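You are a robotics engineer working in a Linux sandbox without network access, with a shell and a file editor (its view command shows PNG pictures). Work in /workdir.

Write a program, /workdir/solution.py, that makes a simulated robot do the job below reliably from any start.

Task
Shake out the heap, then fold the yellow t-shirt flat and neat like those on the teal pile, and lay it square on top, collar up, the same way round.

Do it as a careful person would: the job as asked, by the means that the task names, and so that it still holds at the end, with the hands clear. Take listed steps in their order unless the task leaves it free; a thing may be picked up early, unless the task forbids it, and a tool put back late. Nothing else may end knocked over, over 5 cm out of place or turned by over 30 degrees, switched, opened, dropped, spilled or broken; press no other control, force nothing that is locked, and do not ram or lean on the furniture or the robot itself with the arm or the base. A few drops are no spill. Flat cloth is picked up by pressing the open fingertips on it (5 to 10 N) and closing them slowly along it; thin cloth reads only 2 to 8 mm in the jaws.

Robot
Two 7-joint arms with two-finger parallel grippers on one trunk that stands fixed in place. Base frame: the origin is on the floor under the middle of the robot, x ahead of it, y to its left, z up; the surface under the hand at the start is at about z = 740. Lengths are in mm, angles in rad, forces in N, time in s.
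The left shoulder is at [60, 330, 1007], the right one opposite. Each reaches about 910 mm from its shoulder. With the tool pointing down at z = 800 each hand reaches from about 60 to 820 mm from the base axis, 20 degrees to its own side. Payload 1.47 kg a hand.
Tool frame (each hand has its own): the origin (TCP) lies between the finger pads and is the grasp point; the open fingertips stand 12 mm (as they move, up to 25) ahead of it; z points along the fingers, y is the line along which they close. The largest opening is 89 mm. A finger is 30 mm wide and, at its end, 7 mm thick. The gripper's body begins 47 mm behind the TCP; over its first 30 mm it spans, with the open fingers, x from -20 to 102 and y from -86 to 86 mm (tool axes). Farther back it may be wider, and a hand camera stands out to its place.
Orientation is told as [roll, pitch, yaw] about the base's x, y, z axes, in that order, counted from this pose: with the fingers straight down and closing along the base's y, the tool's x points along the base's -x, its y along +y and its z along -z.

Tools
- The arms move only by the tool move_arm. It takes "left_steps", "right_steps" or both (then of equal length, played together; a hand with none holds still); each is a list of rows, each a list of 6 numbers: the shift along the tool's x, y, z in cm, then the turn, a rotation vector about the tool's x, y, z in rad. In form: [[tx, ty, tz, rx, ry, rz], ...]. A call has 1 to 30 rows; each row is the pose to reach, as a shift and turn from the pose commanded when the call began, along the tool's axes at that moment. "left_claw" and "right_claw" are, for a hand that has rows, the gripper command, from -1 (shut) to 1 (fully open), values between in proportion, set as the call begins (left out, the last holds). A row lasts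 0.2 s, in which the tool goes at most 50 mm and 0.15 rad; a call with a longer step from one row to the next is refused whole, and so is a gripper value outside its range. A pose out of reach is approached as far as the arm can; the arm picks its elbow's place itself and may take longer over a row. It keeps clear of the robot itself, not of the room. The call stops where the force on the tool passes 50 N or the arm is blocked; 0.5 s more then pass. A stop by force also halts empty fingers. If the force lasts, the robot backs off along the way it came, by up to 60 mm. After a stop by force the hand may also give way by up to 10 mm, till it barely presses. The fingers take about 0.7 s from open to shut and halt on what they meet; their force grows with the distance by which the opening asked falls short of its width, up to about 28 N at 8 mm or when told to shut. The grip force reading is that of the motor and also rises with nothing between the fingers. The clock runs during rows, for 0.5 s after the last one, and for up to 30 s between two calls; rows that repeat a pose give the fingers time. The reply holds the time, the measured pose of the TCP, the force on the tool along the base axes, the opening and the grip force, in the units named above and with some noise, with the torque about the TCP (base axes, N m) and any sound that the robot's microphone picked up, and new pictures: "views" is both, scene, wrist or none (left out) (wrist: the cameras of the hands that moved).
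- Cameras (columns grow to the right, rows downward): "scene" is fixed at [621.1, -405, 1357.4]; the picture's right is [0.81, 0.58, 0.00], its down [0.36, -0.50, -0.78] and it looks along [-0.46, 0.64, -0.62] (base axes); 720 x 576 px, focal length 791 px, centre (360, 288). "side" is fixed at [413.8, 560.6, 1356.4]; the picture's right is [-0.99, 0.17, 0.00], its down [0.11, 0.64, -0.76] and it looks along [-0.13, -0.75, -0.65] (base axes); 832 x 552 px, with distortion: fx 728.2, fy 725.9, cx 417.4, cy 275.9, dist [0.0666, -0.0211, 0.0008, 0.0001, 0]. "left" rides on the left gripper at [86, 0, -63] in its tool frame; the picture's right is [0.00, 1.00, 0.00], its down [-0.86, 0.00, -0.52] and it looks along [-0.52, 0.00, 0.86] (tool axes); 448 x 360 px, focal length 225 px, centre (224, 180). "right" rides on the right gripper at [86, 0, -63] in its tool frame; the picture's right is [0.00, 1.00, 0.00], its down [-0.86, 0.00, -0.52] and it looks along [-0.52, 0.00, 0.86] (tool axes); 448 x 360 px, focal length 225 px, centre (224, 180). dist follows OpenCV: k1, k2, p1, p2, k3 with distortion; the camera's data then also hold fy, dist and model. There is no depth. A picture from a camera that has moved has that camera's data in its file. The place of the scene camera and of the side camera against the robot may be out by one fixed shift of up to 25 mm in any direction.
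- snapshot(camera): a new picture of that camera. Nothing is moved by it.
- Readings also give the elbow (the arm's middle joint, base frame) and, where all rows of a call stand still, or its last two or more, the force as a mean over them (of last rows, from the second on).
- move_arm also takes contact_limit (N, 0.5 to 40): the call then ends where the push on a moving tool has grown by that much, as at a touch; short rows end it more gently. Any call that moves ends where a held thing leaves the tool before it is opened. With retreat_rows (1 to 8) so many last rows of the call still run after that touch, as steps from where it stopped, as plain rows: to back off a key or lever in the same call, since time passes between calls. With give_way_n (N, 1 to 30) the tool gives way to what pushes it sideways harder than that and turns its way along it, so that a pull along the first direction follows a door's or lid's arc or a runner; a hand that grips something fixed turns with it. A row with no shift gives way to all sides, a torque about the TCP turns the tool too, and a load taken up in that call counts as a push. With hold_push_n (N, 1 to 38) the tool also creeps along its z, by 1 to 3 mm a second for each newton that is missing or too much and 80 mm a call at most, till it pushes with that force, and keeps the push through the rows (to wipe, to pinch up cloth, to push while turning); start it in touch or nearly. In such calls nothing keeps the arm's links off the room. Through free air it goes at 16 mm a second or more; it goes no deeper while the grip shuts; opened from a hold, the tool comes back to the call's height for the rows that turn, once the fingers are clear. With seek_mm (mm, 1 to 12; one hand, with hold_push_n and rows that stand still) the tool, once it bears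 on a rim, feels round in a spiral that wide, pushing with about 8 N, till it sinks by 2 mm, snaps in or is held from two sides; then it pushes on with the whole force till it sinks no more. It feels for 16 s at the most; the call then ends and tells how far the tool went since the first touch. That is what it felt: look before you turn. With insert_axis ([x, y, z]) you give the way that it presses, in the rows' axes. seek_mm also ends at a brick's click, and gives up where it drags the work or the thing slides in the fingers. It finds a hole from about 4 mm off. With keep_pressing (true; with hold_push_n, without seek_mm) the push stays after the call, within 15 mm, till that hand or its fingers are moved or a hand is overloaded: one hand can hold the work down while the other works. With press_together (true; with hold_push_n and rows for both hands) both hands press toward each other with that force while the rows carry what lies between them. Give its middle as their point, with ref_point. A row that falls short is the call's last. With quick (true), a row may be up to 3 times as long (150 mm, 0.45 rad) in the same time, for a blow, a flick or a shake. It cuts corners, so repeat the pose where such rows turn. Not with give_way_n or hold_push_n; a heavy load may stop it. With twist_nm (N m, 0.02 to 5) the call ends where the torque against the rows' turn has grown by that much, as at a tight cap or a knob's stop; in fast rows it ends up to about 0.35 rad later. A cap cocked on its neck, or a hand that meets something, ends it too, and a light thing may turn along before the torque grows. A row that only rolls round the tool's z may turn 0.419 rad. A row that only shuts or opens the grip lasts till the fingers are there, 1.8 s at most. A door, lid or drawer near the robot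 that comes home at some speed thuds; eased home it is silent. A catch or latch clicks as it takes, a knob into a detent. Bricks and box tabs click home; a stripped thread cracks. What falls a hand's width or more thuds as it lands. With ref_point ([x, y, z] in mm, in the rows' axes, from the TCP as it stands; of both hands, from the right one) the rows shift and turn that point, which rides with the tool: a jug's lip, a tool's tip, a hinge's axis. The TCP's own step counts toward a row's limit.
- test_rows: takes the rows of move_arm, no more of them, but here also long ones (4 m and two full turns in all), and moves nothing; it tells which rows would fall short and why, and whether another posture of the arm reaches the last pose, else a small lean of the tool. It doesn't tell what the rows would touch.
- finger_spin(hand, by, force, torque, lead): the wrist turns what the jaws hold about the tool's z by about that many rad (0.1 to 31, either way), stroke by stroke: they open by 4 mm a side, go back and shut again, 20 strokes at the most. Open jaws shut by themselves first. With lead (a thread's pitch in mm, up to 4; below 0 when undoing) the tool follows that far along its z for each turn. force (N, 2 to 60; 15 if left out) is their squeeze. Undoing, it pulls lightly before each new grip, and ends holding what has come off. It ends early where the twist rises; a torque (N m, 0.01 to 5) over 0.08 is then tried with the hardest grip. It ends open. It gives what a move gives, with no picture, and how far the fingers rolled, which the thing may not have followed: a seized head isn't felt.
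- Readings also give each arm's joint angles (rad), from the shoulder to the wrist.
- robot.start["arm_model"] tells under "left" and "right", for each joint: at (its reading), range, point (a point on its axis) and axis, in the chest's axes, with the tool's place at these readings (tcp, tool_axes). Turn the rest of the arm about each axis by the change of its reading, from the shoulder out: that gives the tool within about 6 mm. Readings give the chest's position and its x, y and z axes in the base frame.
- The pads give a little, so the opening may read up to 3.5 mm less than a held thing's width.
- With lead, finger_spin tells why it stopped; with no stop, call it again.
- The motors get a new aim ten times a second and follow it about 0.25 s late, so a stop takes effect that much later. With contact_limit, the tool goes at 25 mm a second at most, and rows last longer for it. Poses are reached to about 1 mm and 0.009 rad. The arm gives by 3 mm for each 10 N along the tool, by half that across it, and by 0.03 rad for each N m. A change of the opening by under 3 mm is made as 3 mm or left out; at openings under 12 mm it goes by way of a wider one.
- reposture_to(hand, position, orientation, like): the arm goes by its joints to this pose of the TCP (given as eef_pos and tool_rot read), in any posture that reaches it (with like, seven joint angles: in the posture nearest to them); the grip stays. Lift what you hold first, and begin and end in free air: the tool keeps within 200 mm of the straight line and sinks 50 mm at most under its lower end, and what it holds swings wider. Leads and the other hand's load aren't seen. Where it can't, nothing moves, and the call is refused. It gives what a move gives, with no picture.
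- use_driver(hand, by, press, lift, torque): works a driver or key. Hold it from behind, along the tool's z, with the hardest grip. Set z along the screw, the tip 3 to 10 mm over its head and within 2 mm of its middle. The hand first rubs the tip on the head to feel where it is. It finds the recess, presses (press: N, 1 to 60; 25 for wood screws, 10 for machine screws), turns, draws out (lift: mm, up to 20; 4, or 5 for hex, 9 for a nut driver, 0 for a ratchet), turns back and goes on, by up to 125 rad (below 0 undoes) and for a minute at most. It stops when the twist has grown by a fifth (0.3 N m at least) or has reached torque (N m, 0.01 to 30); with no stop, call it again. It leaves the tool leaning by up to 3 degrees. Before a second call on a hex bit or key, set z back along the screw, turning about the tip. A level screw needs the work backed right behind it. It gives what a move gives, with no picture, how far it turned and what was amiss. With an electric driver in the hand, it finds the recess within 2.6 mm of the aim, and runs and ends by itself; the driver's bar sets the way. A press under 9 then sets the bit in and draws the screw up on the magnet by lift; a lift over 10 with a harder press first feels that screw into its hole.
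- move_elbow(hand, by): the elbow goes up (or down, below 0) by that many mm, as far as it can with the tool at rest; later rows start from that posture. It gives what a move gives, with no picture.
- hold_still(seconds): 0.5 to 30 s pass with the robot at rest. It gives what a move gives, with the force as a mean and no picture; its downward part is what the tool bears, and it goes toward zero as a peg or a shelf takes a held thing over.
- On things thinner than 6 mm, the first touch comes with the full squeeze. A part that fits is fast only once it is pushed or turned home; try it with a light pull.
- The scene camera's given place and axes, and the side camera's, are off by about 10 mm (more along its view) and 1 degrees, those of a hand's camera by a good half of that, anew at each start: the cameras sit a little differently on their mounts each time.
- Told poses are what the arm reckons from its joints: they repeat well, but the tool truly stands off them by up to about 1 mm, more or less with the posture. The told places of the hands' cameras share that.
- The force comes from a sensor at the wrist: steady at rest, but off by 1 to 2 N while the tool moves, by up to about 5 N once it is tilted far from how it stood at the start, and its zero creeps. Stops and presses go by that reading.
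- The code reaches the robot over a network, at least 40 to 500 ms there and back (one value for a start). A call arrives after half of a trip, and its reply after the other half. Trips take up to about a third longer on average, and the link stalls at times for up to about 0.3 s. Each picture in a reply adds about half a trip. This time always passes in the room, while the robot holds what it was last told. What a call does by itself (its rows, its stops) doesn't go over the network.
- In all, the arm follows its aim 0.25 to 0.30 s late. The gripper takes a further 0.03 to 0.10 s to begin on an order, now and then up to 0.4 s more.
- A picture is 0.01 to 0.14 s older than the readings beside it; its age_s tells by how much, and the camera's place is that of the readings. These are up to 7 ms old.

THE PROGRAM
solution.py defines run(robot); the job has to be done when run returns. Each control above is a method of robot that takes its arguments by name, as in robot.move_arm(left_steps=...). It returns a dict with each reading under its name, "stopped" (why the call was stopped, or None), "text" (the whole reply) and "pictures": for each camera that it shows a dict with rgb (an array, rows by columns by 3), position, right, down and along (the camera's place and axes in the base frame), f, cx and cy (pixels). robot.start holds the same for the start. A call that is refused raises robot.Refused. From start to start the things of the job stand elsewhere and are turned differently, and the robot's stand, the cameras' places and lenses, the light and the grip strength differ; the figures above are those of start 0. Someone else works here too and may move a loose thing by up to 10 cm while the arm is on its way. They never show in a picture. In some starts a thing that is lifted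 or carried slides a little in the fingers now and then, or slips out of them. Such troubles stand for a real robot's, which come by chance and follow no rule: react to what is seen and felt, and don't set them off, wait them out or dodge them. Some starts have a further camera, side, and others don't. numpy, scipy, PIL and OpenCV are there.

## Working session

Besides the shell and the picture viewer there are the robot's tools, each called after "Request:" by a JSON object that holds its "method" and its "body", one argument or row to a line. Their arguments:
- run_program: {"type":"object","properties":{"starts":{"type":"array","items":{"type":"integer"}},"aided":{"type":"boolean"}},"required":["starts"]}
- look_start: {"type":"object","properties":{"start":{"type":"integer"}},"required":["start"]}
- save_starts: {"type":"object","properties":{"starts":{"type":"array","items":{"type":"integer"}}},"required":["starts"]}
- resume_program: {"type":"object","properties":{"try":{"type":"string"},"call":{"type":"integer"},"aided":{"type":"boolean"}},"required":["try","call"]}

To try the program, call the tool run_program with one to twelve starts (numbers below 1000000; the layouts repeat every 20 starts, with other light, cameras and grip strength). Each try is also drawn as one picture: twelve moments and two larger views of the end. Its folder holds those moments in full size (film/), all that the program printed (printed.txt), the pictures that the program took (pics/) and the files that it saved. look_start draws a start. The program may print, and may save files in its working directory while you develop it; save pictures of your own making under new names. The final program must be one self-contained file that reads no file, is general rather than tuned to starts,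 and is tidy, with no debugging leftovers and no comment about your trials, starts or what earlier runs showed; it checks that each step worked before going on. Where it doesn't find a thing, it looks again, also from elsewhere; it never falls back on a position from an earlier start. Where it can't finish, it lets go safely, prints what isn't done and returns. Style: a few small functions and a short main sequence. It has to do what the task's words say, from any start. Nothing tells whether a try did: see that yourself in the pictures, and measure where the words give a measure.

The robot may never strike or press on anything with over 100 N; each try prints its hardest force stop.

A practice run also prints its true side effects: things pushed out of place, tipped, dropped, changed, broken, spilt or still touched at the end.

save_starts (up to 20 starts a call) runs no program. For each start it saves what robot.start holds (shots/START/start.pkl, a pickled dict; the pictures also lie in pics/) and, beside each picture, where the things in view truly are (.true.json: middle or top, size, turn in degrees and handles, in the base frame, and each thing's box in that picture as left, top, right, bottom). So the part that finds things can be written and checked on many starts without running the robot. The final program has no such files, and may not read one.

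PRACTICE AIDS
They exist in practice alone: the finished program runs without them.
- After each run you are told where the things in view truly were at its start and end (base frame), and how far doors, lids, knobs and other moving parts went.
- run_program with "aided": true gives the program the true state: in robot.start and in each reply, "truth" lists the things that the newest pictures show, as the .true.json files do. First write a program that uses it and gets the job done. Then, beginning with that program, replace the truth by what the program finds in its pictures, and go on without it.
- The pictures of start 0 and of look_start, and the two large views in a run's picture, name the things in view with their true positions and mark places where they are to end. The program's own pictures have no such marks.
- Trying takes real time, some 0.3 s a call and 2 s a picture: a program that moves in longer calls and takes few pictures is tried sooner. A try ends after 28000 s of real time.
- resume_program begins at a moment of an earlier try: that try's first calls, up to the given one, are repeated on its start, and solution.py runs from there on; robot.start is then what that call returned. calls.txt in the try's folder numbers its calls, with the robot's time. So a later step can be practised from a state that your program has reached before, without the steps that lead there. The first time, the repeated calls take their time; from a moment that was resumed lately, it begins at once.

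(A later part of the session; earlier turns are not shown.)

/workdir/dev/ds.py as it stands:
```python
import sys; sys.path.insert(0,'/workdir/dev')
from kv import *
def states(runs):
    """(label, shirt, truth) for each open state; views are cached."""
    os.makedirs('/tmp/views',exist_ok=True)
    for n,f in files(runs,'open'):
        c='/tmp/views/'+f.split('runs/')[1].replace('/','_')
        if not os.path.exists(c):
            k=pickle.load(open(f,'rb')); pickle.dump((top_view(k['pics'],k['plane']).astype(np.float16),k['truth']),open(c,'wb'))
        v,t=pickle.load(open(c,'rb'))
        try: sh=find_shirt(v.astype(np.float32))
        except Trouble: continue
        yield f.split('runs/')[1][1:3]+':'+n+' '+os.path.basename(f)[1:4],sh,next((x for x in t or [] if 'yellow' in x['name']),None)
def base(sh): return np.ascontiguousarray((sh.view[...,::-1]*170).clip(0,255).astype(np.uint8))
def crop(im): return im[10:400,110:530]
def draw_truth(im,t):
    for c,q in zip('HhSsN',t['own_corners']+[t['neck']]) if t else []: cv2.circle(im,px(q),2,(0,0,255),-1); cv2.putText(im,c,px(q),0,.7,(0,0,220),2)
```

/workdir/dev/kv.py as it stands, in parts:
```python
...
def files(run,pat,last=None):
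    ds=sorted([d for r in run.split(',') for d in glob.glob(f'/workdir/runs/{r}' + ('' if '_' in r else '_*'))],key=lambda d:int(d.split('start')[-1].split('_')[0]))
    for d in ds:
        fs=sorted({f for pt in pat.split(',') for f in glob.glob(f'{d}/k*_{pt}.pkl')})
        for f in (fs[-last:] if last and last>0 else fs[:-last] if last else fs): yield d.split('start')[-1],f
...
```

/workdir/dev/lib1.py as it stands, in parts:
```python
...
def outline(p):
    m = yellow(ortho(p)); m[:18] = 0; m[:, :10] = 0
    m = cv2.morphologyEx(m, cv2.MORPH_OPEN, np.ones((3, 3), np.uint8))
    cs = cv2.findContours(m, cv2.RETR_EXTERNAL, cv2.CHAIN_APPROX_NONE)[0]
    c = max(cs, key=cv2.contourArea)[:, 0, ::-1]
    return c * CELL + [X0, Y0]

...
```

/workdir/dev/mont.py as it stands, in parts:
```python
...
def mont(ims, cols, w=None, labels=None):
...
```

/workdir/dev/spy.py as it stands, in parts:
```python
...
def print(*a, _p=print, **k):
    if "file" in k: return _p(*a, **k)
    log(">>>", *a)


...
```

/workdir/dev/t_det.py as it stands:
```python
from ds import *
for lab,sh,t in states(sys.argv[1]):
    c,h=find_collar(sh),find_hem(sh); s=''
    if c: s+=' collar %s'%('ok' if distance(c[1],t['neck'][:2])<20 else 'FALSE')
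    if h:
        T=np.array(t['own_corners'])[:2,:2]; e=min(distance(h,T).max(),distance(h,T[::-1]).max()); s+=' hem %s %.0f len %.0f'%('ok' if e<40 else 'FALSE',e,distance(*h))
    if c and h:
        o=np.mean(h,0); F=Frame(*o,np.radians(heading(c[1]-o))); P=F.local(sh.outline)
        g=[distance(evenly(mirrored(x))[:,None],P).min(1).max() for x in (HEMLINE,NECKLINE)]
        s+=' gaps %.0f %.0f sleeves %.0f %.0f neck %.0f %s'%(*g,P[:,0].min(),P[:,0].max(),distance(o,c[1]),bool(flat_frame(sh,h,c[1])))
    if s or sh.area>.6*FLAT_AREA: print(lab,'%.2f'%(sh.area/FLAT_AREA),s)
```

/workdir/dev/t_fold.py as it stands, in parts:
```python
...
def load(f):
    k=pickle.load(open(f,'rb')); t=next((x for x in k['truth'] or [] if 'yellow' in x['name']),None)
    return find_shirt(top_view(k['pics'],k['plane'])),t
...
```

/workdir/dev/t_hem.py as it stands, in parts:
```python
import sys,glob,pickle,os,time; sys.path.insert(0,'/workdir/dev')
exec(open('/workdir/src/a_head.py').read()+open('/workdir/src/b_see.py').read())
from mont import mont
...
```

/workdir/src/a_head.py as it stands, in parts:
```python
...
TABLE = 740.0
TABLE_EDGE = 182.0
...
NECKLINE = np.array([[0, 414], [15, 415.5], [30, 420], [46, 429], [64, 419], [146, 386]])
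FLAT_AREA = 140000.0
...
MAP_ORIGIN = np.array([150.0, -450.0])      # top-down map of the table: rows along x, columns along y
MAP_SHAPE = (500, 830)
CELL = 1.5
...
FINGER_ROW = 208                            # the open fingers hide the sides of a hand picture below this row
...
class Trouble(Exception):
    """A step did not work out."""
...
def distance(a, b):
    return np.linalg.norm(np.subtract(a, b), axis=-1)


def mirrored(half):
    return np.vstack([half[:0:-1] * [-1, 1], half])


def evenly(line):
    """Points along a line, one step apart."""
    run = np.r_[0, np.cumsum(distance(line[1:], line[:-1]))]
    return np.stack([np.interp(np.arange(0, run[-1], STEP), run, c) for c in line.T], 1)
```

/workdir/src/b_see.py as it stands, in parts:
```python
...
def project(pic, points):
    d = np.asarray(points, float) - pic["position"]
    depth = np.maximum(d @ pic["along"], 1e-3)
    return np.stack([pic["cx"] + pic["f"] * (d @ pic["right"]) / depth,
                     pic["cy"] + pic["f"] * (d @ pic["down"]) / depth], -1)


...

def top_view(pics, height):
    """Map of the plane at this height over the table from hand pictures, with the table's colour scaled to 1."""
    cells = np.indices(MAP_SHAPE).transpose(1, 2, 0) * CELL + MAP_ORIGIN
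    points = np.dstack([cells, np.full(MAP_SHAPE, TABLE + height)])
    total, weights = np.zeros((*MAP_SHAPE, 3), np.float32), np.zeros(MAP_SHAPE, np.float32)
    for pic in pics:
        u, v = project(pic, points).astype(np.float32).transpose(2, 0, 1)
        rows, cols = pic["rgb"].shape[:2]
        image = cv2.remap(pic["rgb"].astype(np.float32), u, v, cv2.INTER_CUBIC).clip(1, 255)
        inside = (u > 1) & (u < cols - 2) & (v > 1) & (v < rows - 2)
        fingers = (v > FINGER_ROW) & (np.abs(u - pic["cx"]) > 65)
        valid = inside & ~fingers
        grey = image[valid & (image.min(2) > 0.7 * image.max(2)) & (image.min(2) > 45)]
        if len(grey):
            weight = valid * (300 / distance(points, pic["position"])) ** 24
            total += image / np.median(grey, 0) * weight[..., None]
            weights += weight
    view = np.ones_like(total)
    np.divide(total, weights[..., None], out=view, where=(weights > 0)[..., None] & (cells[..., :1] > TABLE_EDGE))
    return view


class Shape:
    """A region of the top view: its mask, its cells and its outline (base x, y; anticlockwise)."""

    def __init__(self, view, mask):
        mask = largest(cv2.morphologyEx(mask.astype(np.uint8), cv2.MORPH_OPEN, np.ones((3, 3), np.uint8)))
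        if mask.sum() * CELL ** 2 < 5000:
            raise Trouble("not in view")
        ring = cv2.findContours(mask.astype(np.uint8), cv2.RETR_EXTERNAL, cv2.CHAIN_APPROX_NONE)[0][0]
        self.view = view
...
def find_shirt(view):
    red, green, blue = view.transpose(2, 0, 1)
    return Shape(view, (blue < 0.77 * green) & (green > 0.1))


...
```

View /workdir/view/a.jpg

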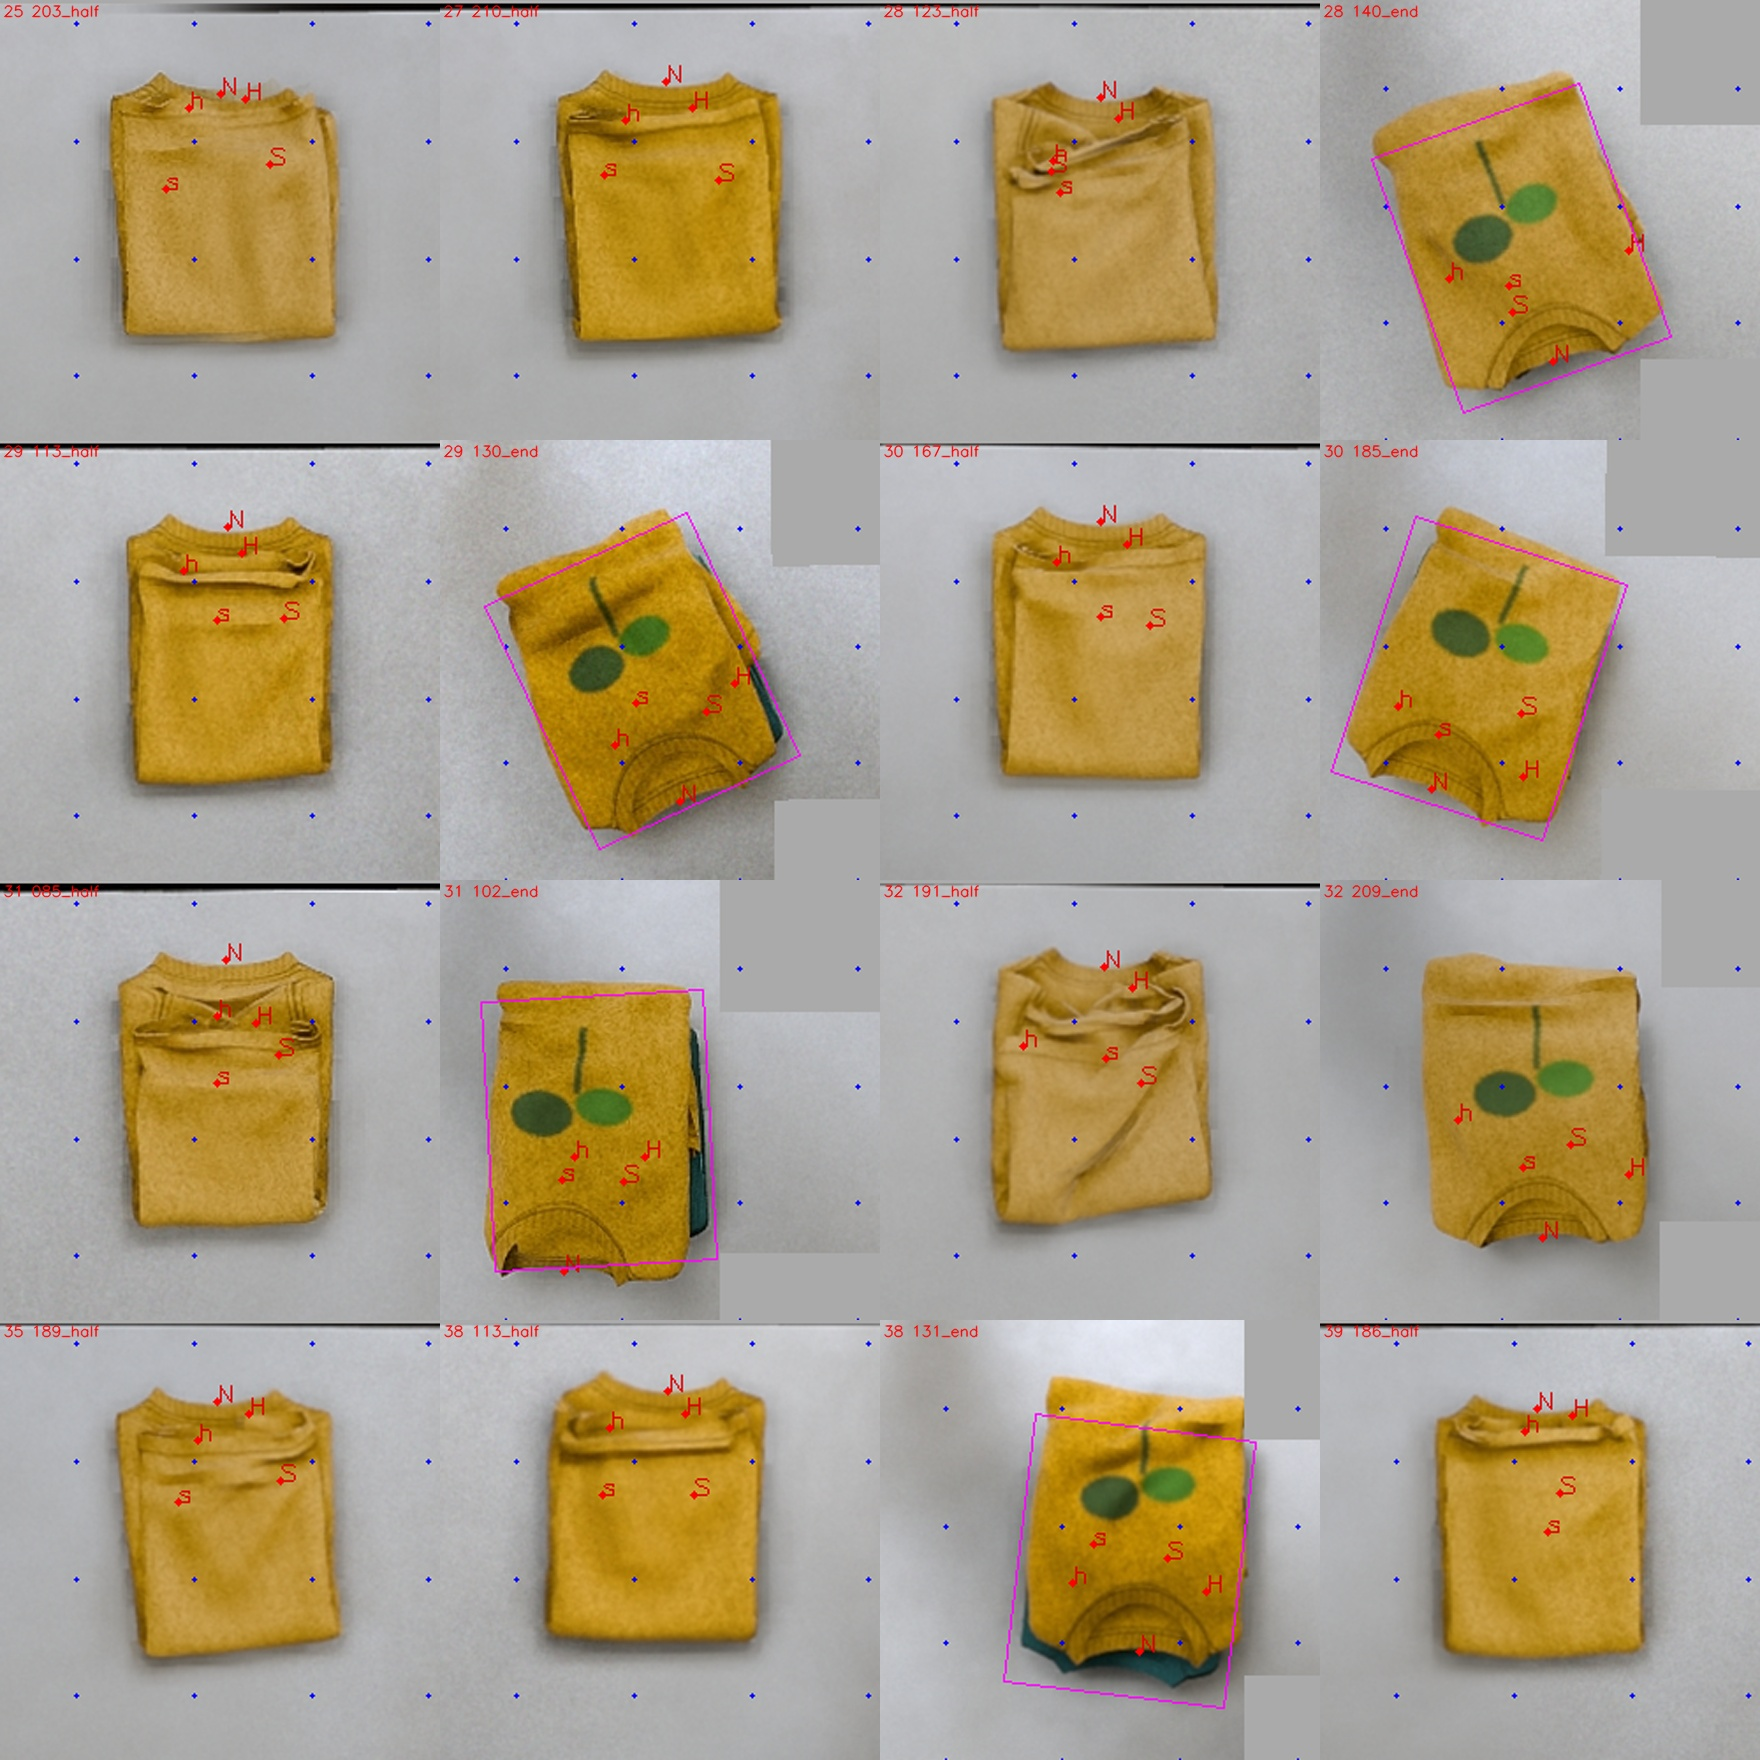

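View /workdir/runs/015_start31/film.png

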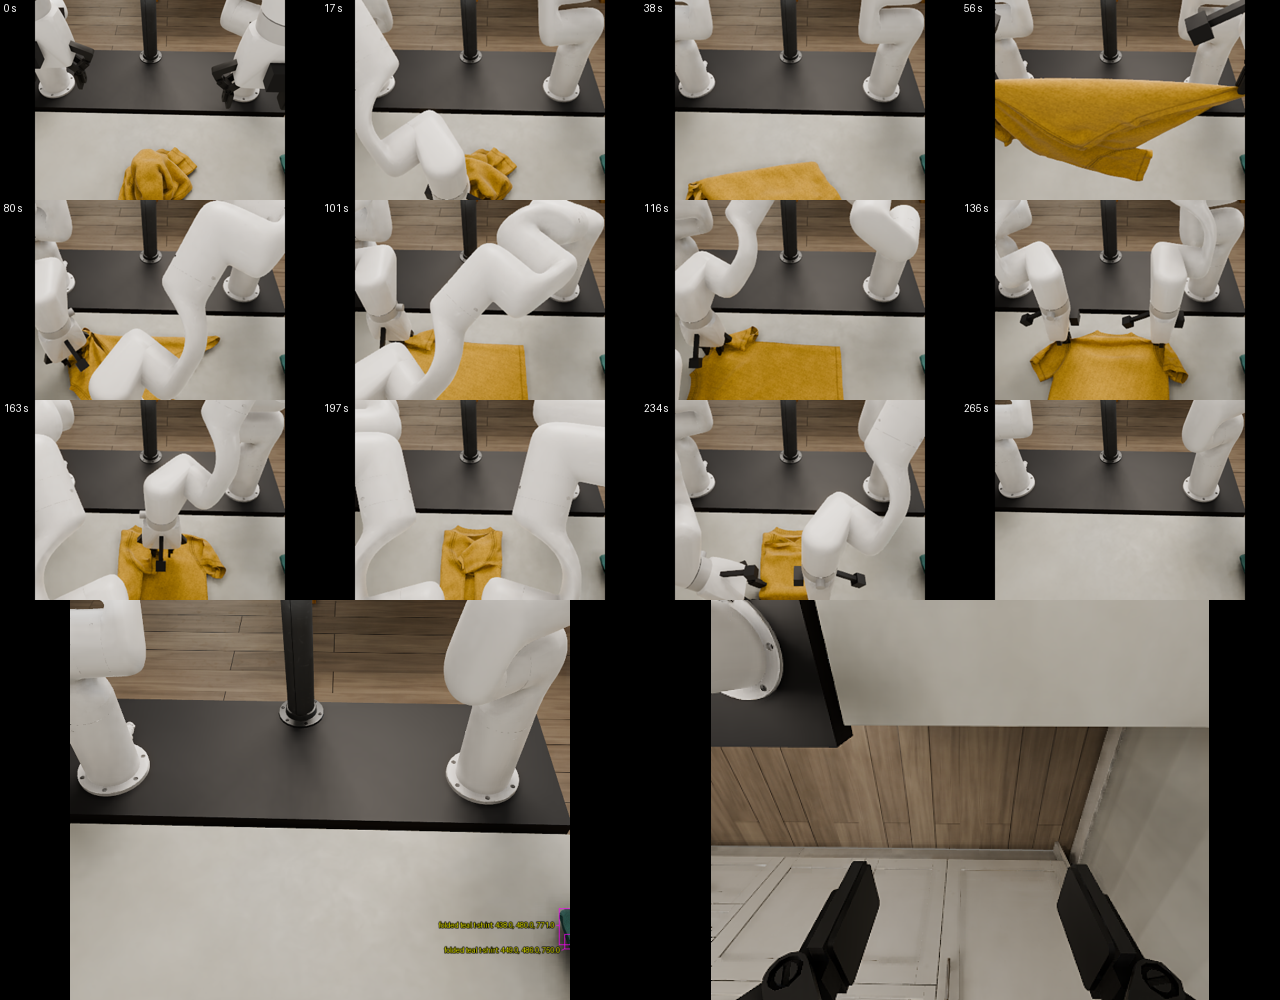

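```bash
cd /workdir/dev; python3 - <<'E'
from kv import *
ims=[];labs=[]
for n,f in list(files('015','pile'))[::2]+list(files('014','pile'))[::2]:
    k=pickle.load(open(f,'rb')); ims.append(np.ascontiguousarray(k['pics'][0]['rgb'][...,::-1])); labs.append(n)
for s in (0,3,7,11,15):
    for c in ('scene',):
        ims.append(cv2.resize(cv2.imread(f'/workdir/shots/{s}/pics/000_{c}.png'),(448,360))); labs.append(f'{s} {c}')
cv2.imwrite('/workdir/view/a.jpg',mont(ims,4,440,labs))
E
grep -A22 '^#12[34] ' ../runs/015_start38/full.txt | grep -E 'joint|#|elbow' | cut -c1-250
```

```text
#123 stack
left_joint angles: [-0.316, -0.031, -0.36, 1.868, -0.012, 1.304, 0.773]
left_elbow: [92.0, 360.0, 1301.0]
right_joint angles: [1.176, 0.942, 0.017, 1.011, 0.421, 0.119, -0.658]
right_elbow: [162.0, -82.0, 1137.0]
left joints allow a turn about the tool's z of: [3.84, -2.269]
right joints allow a turn about the tool's z of: [4.014, -3.316]
#124 stack
left_joint angles: [0.752, -0.545, -1.405, 2.234, -0.609, 1.093, 1.133]
left_elbow: [-9.8, 465.9, 1261.9]
right_joint angles: [1.215, 1.075, 0.122, 1.141, 0.421, -0.175, -0.695]
right_elbow: [153.1, -63.1, 1100.0]
left joints allow a turn about the tool's z of: [4.538, -2.269]
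right joints allow a turn about the tool's z of: [4.538, -4.014]
#125 stack
```

View /workdir/view/a.jpg

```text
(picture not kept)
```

```bash
cd /workdir/dev; cat kin.py; cat jl.py
```

```text
import pickle, numpy as np
from scipy.spatial.transform import Rotation as Rot
from scipy.optimize import least_squares
S=pickle.load(open('/workdir/shots/0/start.pkl','rb'))
M=S['arm_model']; CH=np.array(S['chest position'])
R0 = Rot.from_matrix(np.diag([-1.0, 1.0, -1.0]))
def ori(yaw=0.0, pitch=0.0, roll=0.0):
    return Rot.from_euler("xyz", [roll, pitch, yaw], degrees=True) * R0
def rod(a,t):
    K=np.array([[0,-a[2],a[1]],[a[2],0,-a[0]],[-a[1],a[0],0]]); return np.eye(3)+np.sin(t)*K+(1-np.cos(t))*K@K
def fk(h,q):
    m=M[h]; R=np.eye(3); t=np.zeros(3); P=[];A=[]
    for i in range(7):
        a=np.array(m['axis'][i]); a/=np.linalg.norm(a); p=np.array(m['point'][i])
        P.append(R@p+t+CH); A.append(R@a)
        Ri=rod(a,q[i]-m['at'][i]); t=t+R@(p-Ri@p); R=R@Ri
    return R@np.array(m['tcp'])+t+CH, R@np.array(m['tool_axes']).T, np.array(P), np.array(A)
def track(h,q,p,rot,it=60):
    lo,hi=np.array(M[h]['range']).T; q=np.array(q,float); Rt=rot.as_matrix(); q0=np.array(M[h]['at'])
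    for _ in range(it):
        x,R,P,A=fk(h,q)
        e=np.r_[(p-x)/300, Rot.from_matrix(Rt@R.T).as_rotvec()]
        J=np.vstack([np.cross(A,x-P).T/300,A.T])
        W=np.ones(7)
        for _2 in range(3):
            Jw=J*W; Ji=(Jw.T)@np.linalg.inv(Jw@Jw.T+1e-3*np.eye(6))
            dq=W*(Ji@e)
            bad=((q+dq<lo+.01)&(dq<0))|((q+dq>hi-.01)&(dq>0))
            if not bad.any(): break
            W[bad]=0
        n=np.abs(dq).max()
        q=np.clip(q+dq*min(1,.2/(n+1e-9)),lo,hi)
        if np.linalg.norm(e)<1e-3: break
    return q,np.linalg.norm(e[:3])*300,np.linalg.norm(e[3:])
def reach(h,p,yaw,pitch=0,roll=0,n=8):
    q=np.array(M[h]['at']); x,R,_,_=fk(h,q); p=np.array(p,float)
    for i in range(1,n+1):
        s=i/n; q,e,er=track(h,q,x+(p-x)*s,ori(yaw*s,pitch*s,roll*s),12 if i<n else 60)
    return q,e,er
if __name__=='__main__':
    print(fk('right',[0.935, 0.529, -0.56, 0.419, 0.342, 2.232, -2.491])[0])
    for z in (765,900,1100,1250,1330):
        print('z',z)
        for x in range(150,851,100):
            print(x,''.join('#' if reach('left',(x,y,z),45)[1]<2 else '.' for y in range(-450,751,50)))
import sys,re,json
def parse(d):
    out=[]
    for blk in re.split(r'^#',open(d+'/full.txt').read(),flags=re.M)[1:]:
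        L=blk.split('\n'); r={'tag':L[0],'odd':[]}
        for l in L[1:]:
            k,_,v=l.partition(': ')
            try: r[k]=json.loads(v)
            except Exception:
                if l and 'stops so far' not in l: r['odd'].append(l)
        out.append(r)
    return out
if __name__=='__main__':
    import numpy as np
    np.set_printoptions(precision=2,suppress=True,linewidth=200)
    h=sys.argv[2]; last=None
    for r in parse(sys.argv[1]):
        p=np.array(r[h+'_eef_pos'])
        if last is not None and np.linalg.norm(p-last)<15 and not r['odd']: continue
        last=p
        print(r['tag'][:10].ljust(10),p.astype(int),np.degrees(r[h+'_tool_rot']).astype(int),np.array(r[h+'_joint angles']),np.array(r[h+'_elbow']).astype(int),[re.sub(r'.*\(row \d+: ','',o)[:30] for o in r['odd'] if h in o])
```

```bash
cd /workdir; mkdir -p old/v15; cp src/*.py old/v15/; python3 - <<'E'
s=open('src/b_see.py').read()
a=s.index('def top_view'); b=s.index('class Shape')
s=s[:a]+'''def rectified(pic, height):
    """Map of the plane at this height from one hand picture, with the table's colour scaled to 1, and its weights."""
    cells = np.indices(MAP_SHAPE).transpose(1, 2, 0) * CELL + MAP_ORIGIN
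    points = np.dstack([cells, np.full(MAP_SHAPE, TABLE + height)])
    u, v = project(pic, points).astype(np.float32).transpose(2, 0, 1)
    rows, cols = pic["rgb"].shape[:2]
    image = cv2.remap(pic["rgb"].astype(np.float32), u, v, cv2.INTER_CUBIC).clip(1, 255)
    inside = (u > 1) & (u < cols - 2) & (v > 1) & (v < rows - 2) & (cells[..., 0] > TABLE_EDGE)
    valid = inside & ~((v > FINGER_ROW) & (np.abs(u - pic["cx"]) > 65))
    grey = image[valid & (image.min(2) > 0.7 * image.max(2)) & (image.min(2) > 45)]
    if not len(grey):
        raise Trouble("the table is not in view")
    return image / np.median(grey, 0), valid * (300 / distance(points, pic["position"])) ** 24


def top_view(pics, height):
    """One map from the pictures of one hand or both; two are slid along x until they agree where they overlap."""
    images, weights = map(np.array, zip(*[rectified(pic, height) for pic in pics]))
    tints = (images[..., 2] / images[..., 1]).clip(0.7, 1)
    slide = min(range(-6, 7), key=lambda k: np.abs(np.roll(tints[0], k, 0) - np.roll(tints[-1], -k, 0))[weights.all(0)].sum())
    for layers in (images, weights):
        layers[0] = np.roll(layers[0], slide, 0)
        layers[-1] = np.roll(layers[-1], -slide, 0)
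    return ((images * weights[..., None]).sum(0) + 1e-30) / (weights.sum(0)[..., None] + 1e-30)


'''+s[b:]
s=s.replace("blue < 0.77 * green","blue < 0.84 * green")
open('src/b_see.py','w').write(s)
E
cd dev; rm -rf /tmp/views; python3 - <<'E'
from kv import *
import time
for n,f in files('015','open,side,half'):
    k=pickle.load(open(f,'rb')); t=time.time()
    images, weights = map(np.array, zip(*[rectified(pic, k['plane']) for pic in k['pics']]))
    tints = (images[..., 2] / images[..., 1]).clip(0.7, 1)
    slide = min(range(-6, 7), key=lambda k: np.abs(np.roll(tints[0], k, 0) - np.roll(tints[-1], -k, 0))[weights.all(0)].sum())
    if globals().get('ln')!=n: print('\n',n,end=': ')
    ln=n; print(f[-8],slide,sep='',end=' ')
print(time.time()-t)
E
```

```text
 24: o2 o0 o0 o-1 o-1 o0 o0 o0 s0 s0 o0 o-1 o-1 o-1 o1 o0 o1 
 25: o-3 o-4 o-4 o-3 o-4 o-4 o-4 o-3 o-4 o-4 o-4 o-3 o-4 o-3 s-3 s-3 h-3 
 27: o2 o0 o0 o0 o0 s0 s0 o0 o0 o0 o0 o0 o0 o0 o0 s0 s0 h0 
 28: o1 o0 o0 o0 o0 o0 o0 o0 s0 s0 h0 o-1 o-1 o0 o0 o0 
 29: o2 o0 o0 o0 o0 o0 o0 s0 s1 h0 o0 o0 o0 o0 o0 o0 
 30: o2 o0 o0 o-1 o0 o0 o-1 o-1 o-1 o-1 o-1 s-1 s0 h-1 
 31: o2 o1 o0 o1 o1 s1 s1 h1 
 32: o1 o-1 o-1 o-1 o-2 o-1 o-1 o-1 o-1 o-1 o-1 o-1 o-1 s-1 s-1 h-1 
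 35: o1 o0 o-1 o-1 o-1 o-1 o-1 o-1 o-1 o0 o-1 o0 o-1 s-1 s-1 h0 
 36: o3 o1 o1 o1 o0 o1 o1 o1 o1 o1 s1 s1 o1 o1 o3 
 38: o2 o0 o0 o-1 o0 o0 o-1 s0 s0 h0 o-2 o0 o0 o0 o0 o1 
 39: o1 o0 o0 o0 o0 o0 o0 o0 o0 o0 o0 o0 s0 s0 h0 0.16133737564086914
```

```bash
cd /workdir/dev; cat > t_c5.py <<'E'
from ds import *
def err(shirt,half=66,stretches=(0.91,1.09),sm=2):
    def directions(line):
        return gaussian_filter1d(np.diff(line, axis=0), sm, axis=0, mode="wrap") @ [1, 1j]
    count, errors = len(shirt.outline), []
    runs = directions(shirt.outline)[(np.arange(count)[:, None] + np.arange(-half, half)) % (count - 1)]
    for stretch in stretches:
        pattern = directions(evenly(mirrored(NECKLINE) * [stretch, -1]))
        turns = runs / pattern[len(pattern) // 2 - half:][:2*half]
        errors.append(np.angle(turns / turns.mean(1, keepdims=True), deg=True).std(1))
    e=np.min(errors,0); return e.min(),shirt.outline[e.argmin()]
T=[];F=[]
for lab,sh,t in states(sys.argv[1]):
    if sh.area<.35*FLAT_AREA: continue
    e,p=err(sh); ok=distance(p,t['neck'][:2])<22
    (T if ok else F).append((round(e,1),lab,round(sh.area/FLAT_AREA,2)))
print('true',[x[0] for x in sorted(T)]); print([x for x in sorted(T) if x[0]>9.5]); print('false',sorted(F)[:20])
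E
python3 t_c5.py 015,014; python3 t_det.py 015
```

```text
true [np.float64(3.3), np.float64(3.9), np.float64(3.9), np.float64(4.0), np.float64(4.1), np.float64(4.2), np.float64(4.3), np.float64(4.3), np.float64(4.4), np.float64(4.4), np.float64(4.4), np.float64(4.5), np.float64(4.6), np.float64(4.7), np.float64(4.7), np.float64(4.8), np.float64(4.9), np.float64(5.0), np.float64(5.1), np.float64(5.4), np.float64(5.4), np.float64(5.5), np.float64(5.6), np.float64(5.7), np.float64(5.7), np.float64(5.8), np.float64(5.8), np.float64(5.9), np.float64(5.9), np.float64(6.0), np.float64(6.1), np.float64(6.1), np.float64(6.1), np.float64(6.2), np.float64(6.2), np.float64(6.2), np.float64(6.3), np.float64(6.3), np.float64(6.4), np.float64(6.4), np.float64(6.5), np.float64(6.5), np.float64(6.5), np.float64(6.5), np.float64(6.6), np.float64(6.6), np.float64(6.6), np.float64(6.7), np.float64(6.7), np.float64(7.1), np.float64(7.2), np.float64(7.3), np.float64(7.3), np.float64(7.3), np.float64(7.6), np.float64(7.6), np.float64(7.6), np.float64(7.7), np.float64(7.7), np.float64(7.8), np.float64(7.8), np.float64(7.9), np.float64(8.0), np.float64(8.1), np.float64(8.3), np.float64(8.4), np.float64(8.5), np.float64(8.5), np.float64(8.6), np.float64(8.6), np.float64(8.6), np.float64(8.8), np.float64(9.1), np.float64(9.1), np.float64(9.2), np.float64(9.3), np.float64(9.7), np.float64(10.1), np.float64(10.1), np.float64(10.5), np.float64(10.7), np.float64(11.0), np.float64(11.1), np.float64(11.3), np.float64(12.0), np.float64(12.5), np.float64(12.6), np.float64(12.7), np.float64(13.4), np.float64(14.4), np.float64(15.0), np.float64(16.0), np.float64(16.3)]
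[(np.float64(9.7), '15:36 129', 1.04), (np.float64(10.1), '14:13 057', 1.0), (np.float64(10.1), '14:17 071', 0.98), (np.float64(10.5), '14:6 098', 0.71), (np.float64(10.7), '14:3 145', 0.64), (np.float64(11.0), '14:6 057', 1.0), (np.float64(11.1), '14:2 031', 0.65), (np.float64(11.3), '15:38 070', 0.95), (np.float64(12.0), '15:38 174', 0.83), (np.float64(12.5), '15:30 074', 0.45), (np.float64(12.6), '15:39 131', 0.85), (np.float64(12.7), '14:2 108', 0.43), (np.float64(13.4), '15:24 055', 0.79), (np.float64(14.4), '14:4 097', 0.36), (np.float64(15.0), '15:25 044', 0.84), (np.float64(16.0), '14:3 132', 0.39), (np.float64(16.3), '14:3 092', 0.37)]
false [(np.float64(11.5), '15:28 198', 0.91), (np.float64(11.6), '15:27 141', 1.05), (np.float64(11.7), '14:4 137', 0.6), (np.float64(11.7), '15:25 146', 1.07), (np.float64(12.1), '14:13 083', 0.39), (np.float64(12.2), '14:6 030', 0.57), (np.float64(12.5), '14:17 044', 0.7), (np.float64(12.6), '14:9 138', 0.5), (np.float64(12.6), '15:29 186', 0.81), (np.float64(12.9), '15:39 096', 1.07), (np.float64(13.0), '15:24 139', 0.35), (np.float64(13.1), '15:39 070', 1.07), (np.float64(13.2), '14:1 162', 0.36), (np.float64(13.2), '15:27 017', 0.42), (np.float64(13.5), '15:35 044', 0.55), (np.float64(13.6), '14:14 031', 0.48), (np.float64(13.6), '15:29 174', 0.82), (np.float64(13.7), '14:1 057', 0.39), (np.float64(13.7), '15:36 103', 1.07), (np.float64(13.8), '15:27 153', 0.93)]
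15:24 044 0.79 
15:24 055 0.79  hem FALSE 340 len 339
15:24 068 0.74  hem ok 13 len 291
15:24 081 1.00  collar ok hem ok 14 len 318 gaps 11 13 sleeves -205 203 neck 407 True
15:24 094 1.02  collar ok hem ok 6 len 301 gaps 5 9 sleeves -242 208 neck 421 True
15:24 152 0.61 
15:24 166 0.66  hem FALSE 112 len 267
15:24 178 0.69  hem FALSE 130 len 305
15:24 191 0.68  hem FALSE 128 len 316
15:24 204 0.71  hem FALSE 126 len 313
15:25 031 0.74  hem ok 32 len 258
15:25 044 0.84  hem ok 25 len 270
15:25 056 0.95  collar ok hem ok 22 len 291 gaps 19 13 sleeves -202 163 neck 427 False
15:25 069 1.08  collar ok hem ok 5 len 317 gaps 16 14 sleeves -218 251 neck 421 True
15:25 082 1.06  collar ok hem ok 2 len 306 gaps 13 19 sleeves -212 198 neck 433 True
15:25 095 1.09  collar ok hem ok 4 len 311 gaps 14 13 sleeves -249 250 neck 421 True
15:25 108 1.05  collar ok hem ok 6 len 312 gaps 9 20 sleeves -197 201 neck 434 True
15:25 120 0.69  hem ok 9 len 304
15:25 132 1.05  collar ok hem ok 6 len 312 gaps 9 21 sleeves -244 192 neck 435 False
15:25 146 1.07  collar FALSE hem ok 6 len 317 gaps 61 9 sleeves -317 165 neck 423 False
15:25 159 1.06  collar ok hem ok 3 len 318 gaps 10 19 sleeves -228 205 neck 433 True
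15:25 172 1.09  collar ok hem ok 7 len 318 gaps 13 14 sleeves -251 251 neck 423 True
15:27 044 0.85  collar ok hem FALSE 390 len 316 gaps 163 271 sleeves -387 28 neck 104 False
15:27 058 0.99  collar ok hem ok 34 len 264 gaps 22 12 sleeves -207 213 neck 412 True
15:27 115 0.75  collar ok hem FALSE 348 len 325 gaps 162 269 sleeves -28 379 neck 110 False
15:27 127 1.05  collar ok hem ok 9 len 307 gaps 10 10 sleeves -255 228 neck 416 True
15:27 141 1.05  collar FALSE hem ok 12 len 306 gaps 59 16 sleeves -319 156 neck 416 False
15:27 153 0.93  hem ok 26 len 277
15:27 166 1.02  collar ok hem ok 5 len 306 gaps 15 14 sleeves -195 206 neck 428 True
15:27 179 1.09  collar ok hem ok 7 len 314 gaps 14 10 sleeves -250 244 neck 423 True
15:28 030 0.57  hem ok 35 len 264
15:28 042 0.65  hem FALSE 68 len 324
15:28 055 0.58  collar ok
15:28 068 0.86  hem ok 4 len 307
15:28 081 1.04  collar ok hem ok 6 len 318 gaps 12 8 sleeves -197 233 neck 422 True
15:28 094 1.00  collar ok hem ok 6 len 309 gaps 10 12 sleeves -221 197 neck 404 True
15:28 172 0.51  hem ok 5 len 308
15:28 185 0.58  hem ok 17 len 277
15:28 198 0.91  collar FALSE hem ok 12 len 299 gaps 49 27 sleeves -212 165 neck 407 False
15:29 044 0.92  collar ok hem ok 22 len 293 gaps 20 49 sleeves -186 261 neck 381 False
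15:29 057 0.86  hem ok 21 len 297
15:29 070 0.99  collar ok hem ok 30 len 296 gaps 12 9 sleeves -188 202 neck 422 True
15:29 083 1.07  collar ok hem ok 7 len 313 gaps 11 13 sleeves -215 251 neck 422 True
15:29 162 0.53  hem FALSE 44 len 268
15:29 174 0.82  hem FALSE 43 len 270
15:29 186 0.81  hem ok 33 len 259
15:29 200 0.99  collar ok hem ok 26 len 268 gaps 22 8 sleeves -209 204 neck 420 True
15:30 031 0.56  hem ok 19 len 271
15:30 043 0.65  hem ok 18 len 294
15:30 056 0.64  hem FALSE 341 len 273
15:30 086 0.76  collar ok
15:30 098 1.03  collar ok hem ok 5 len 315 gaps 11 7 sleeves -220 243 neck 412 True
15:30 111 1.04  hem ok 5 len 312
15:30 124 1.04  collar ok hem ok 3 len 321 gaps 12 9 sleeves -208 192 neck 423 True
15:30 137 1.06  collar ok hem ok 6 len 316 gaps 13 9 sleeves -215 243 neck 423 True
15:31 031 0.66  collar ok
15:31 043 1.02  collar ok hem ok 7 len 317 gaps 10 8 sleeves -216 249 neck 410 True
15:31 056 1.00  collar ok hem ok 8 len 309 gaps 10 12 sleeves -211 243 neck 405 True
15:32 044 0.81  hem ok 12 len 319
15:32 057 1.02  collar ok hem ok 11 len 323 gaps 13 7 sleeves -212 223 neck 421 True
15:32 070 1.04  collar ok hem ok 4 len 305 gaps 7 8 sleeves -245 239 neck 421 True
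15:32 083 1.02  collar ok hem ok 7 len 316 gaps 11 9 sleeves -202 191 neck 423 True
15:32 096 1.06  collar ok hem ok 5 len 308 gaps 6 11 sleeves -245 245 neck 424 True
15:32 109 1.03  collar ok hem ok 4 len 314 gaps 10 8 sleeves -198 201 neck 421 True
15:32 122 1.01  collar ok hem ok 4 len 307 gaps 6 7 sleeves -234 207 neck 415 True
15:32 136 0.68  collar ok
15:32 148 1.03  collar ok hem ok 9 len 311 gaps 5 8 sleeves -245 252 neck 407 True
15:32 162 0.96  collar ok hem ok 5 len 304 gaps 16 12 sleeves -209 204 neck 403 True
15:35 044 0.55  hem FALSE 342 len 343
15:35 057 0.99  collar ok hem ok 8 len 287 gaps 23 20 sleeves -239 255 neck 399 True
15:35 070 1.07  collar ok hem ok 6 len 316 gaps 9 7 sleeves -247 256 neck 411 True
15:35 083 1.04  collar ok hem ok 3 len 308 gaps 6 6 sleeves -242 243 neck 413 True
15:35 096 1.06  collar ok hem ok 4 len 313 gaps 11 7 sleeves -247 207 neck 421 True
15:35 109 1.05  collar ok hem ok 5 len 308 gaps 8 11 sleeves -243 226 neck 419 True
15:35 122 1.04  collar ok hem ok 10 len 316 gaps 12 8 sleeves -210 209 neck 423 True
15:35 134 0.66  hem ok 5 len 314
15:35 146 1.00  collar ok hem ok 10 len 316 gaps 12 18 sleeves -207 204 neck 419 True
15:35 159 1.05  collar ok hem ok 5 len 311 gaps 9 9 sleeves -238 246 neck 418 True
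15:36 044 0.83  collar ok hem FALSE 79 len 279 gaps 56 85 sleeves -221 255 neck 341 False
15:36 077 0.65  hem ok 16 len 270
15:36 090 0.99  collar ok hem ok 8 len 304 gaps 8 8 sleeves -197 204 neck 422 True
15:36 103 1.07  hem ok 3 len 312
15:36 116 1.02  collar ok hem ok 11 len 316 gaps 12 6 sleeves -197 200 neck 417 True
15:36 129 1.04  collar ok hem ok 6 len 313 gaps 13 14 sleeves -250 188 neck 423 True
15:38 043 0.81  collar ok hem FALSE 82 len 284 gaps 66 117 sleeves -208 258 neck 306 False
15:38 057 0.87  hem ok 7 len 290
15:38 070 0.95  collar ok hem FALSE 343 len 337 gaps 149 162 sleeves -365 104 neck 284 False
15:38 083 1.05  collar ok hem ok 7 len 307 gaps 12 7 sleeves -241 228 neck 417 True
15:38 162 0.57  hem ok 15 len 259
15:38 174 0.83 
15:38 186 0.65  hem ok 7 len 275
15:39 044 0.88  hem ok 9 len 318
15:39 057 1.01  collar ok hem ok 13 len 317 gaps 12 8 sleeves -211 226 neck 422 True
15:39 070 1.07  hem ok 3 len 311
15:39 083 1.02  collar ok hem ok 4 len 318 gaps 9 12 sleeves -209 189 neck 426 True
15:39 096 1.07  hem ok 4 len 316
15:39 131 0.85 
15:39 144 0.98  collar ok hem ok 9 len 310 gaps 14 12 sleeves -182 213 neck 416 False
15:39 157 1.02  collar ok hem ok 3 len 303 gaps 9 10 sleeves -213 207 neck 422 True
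```

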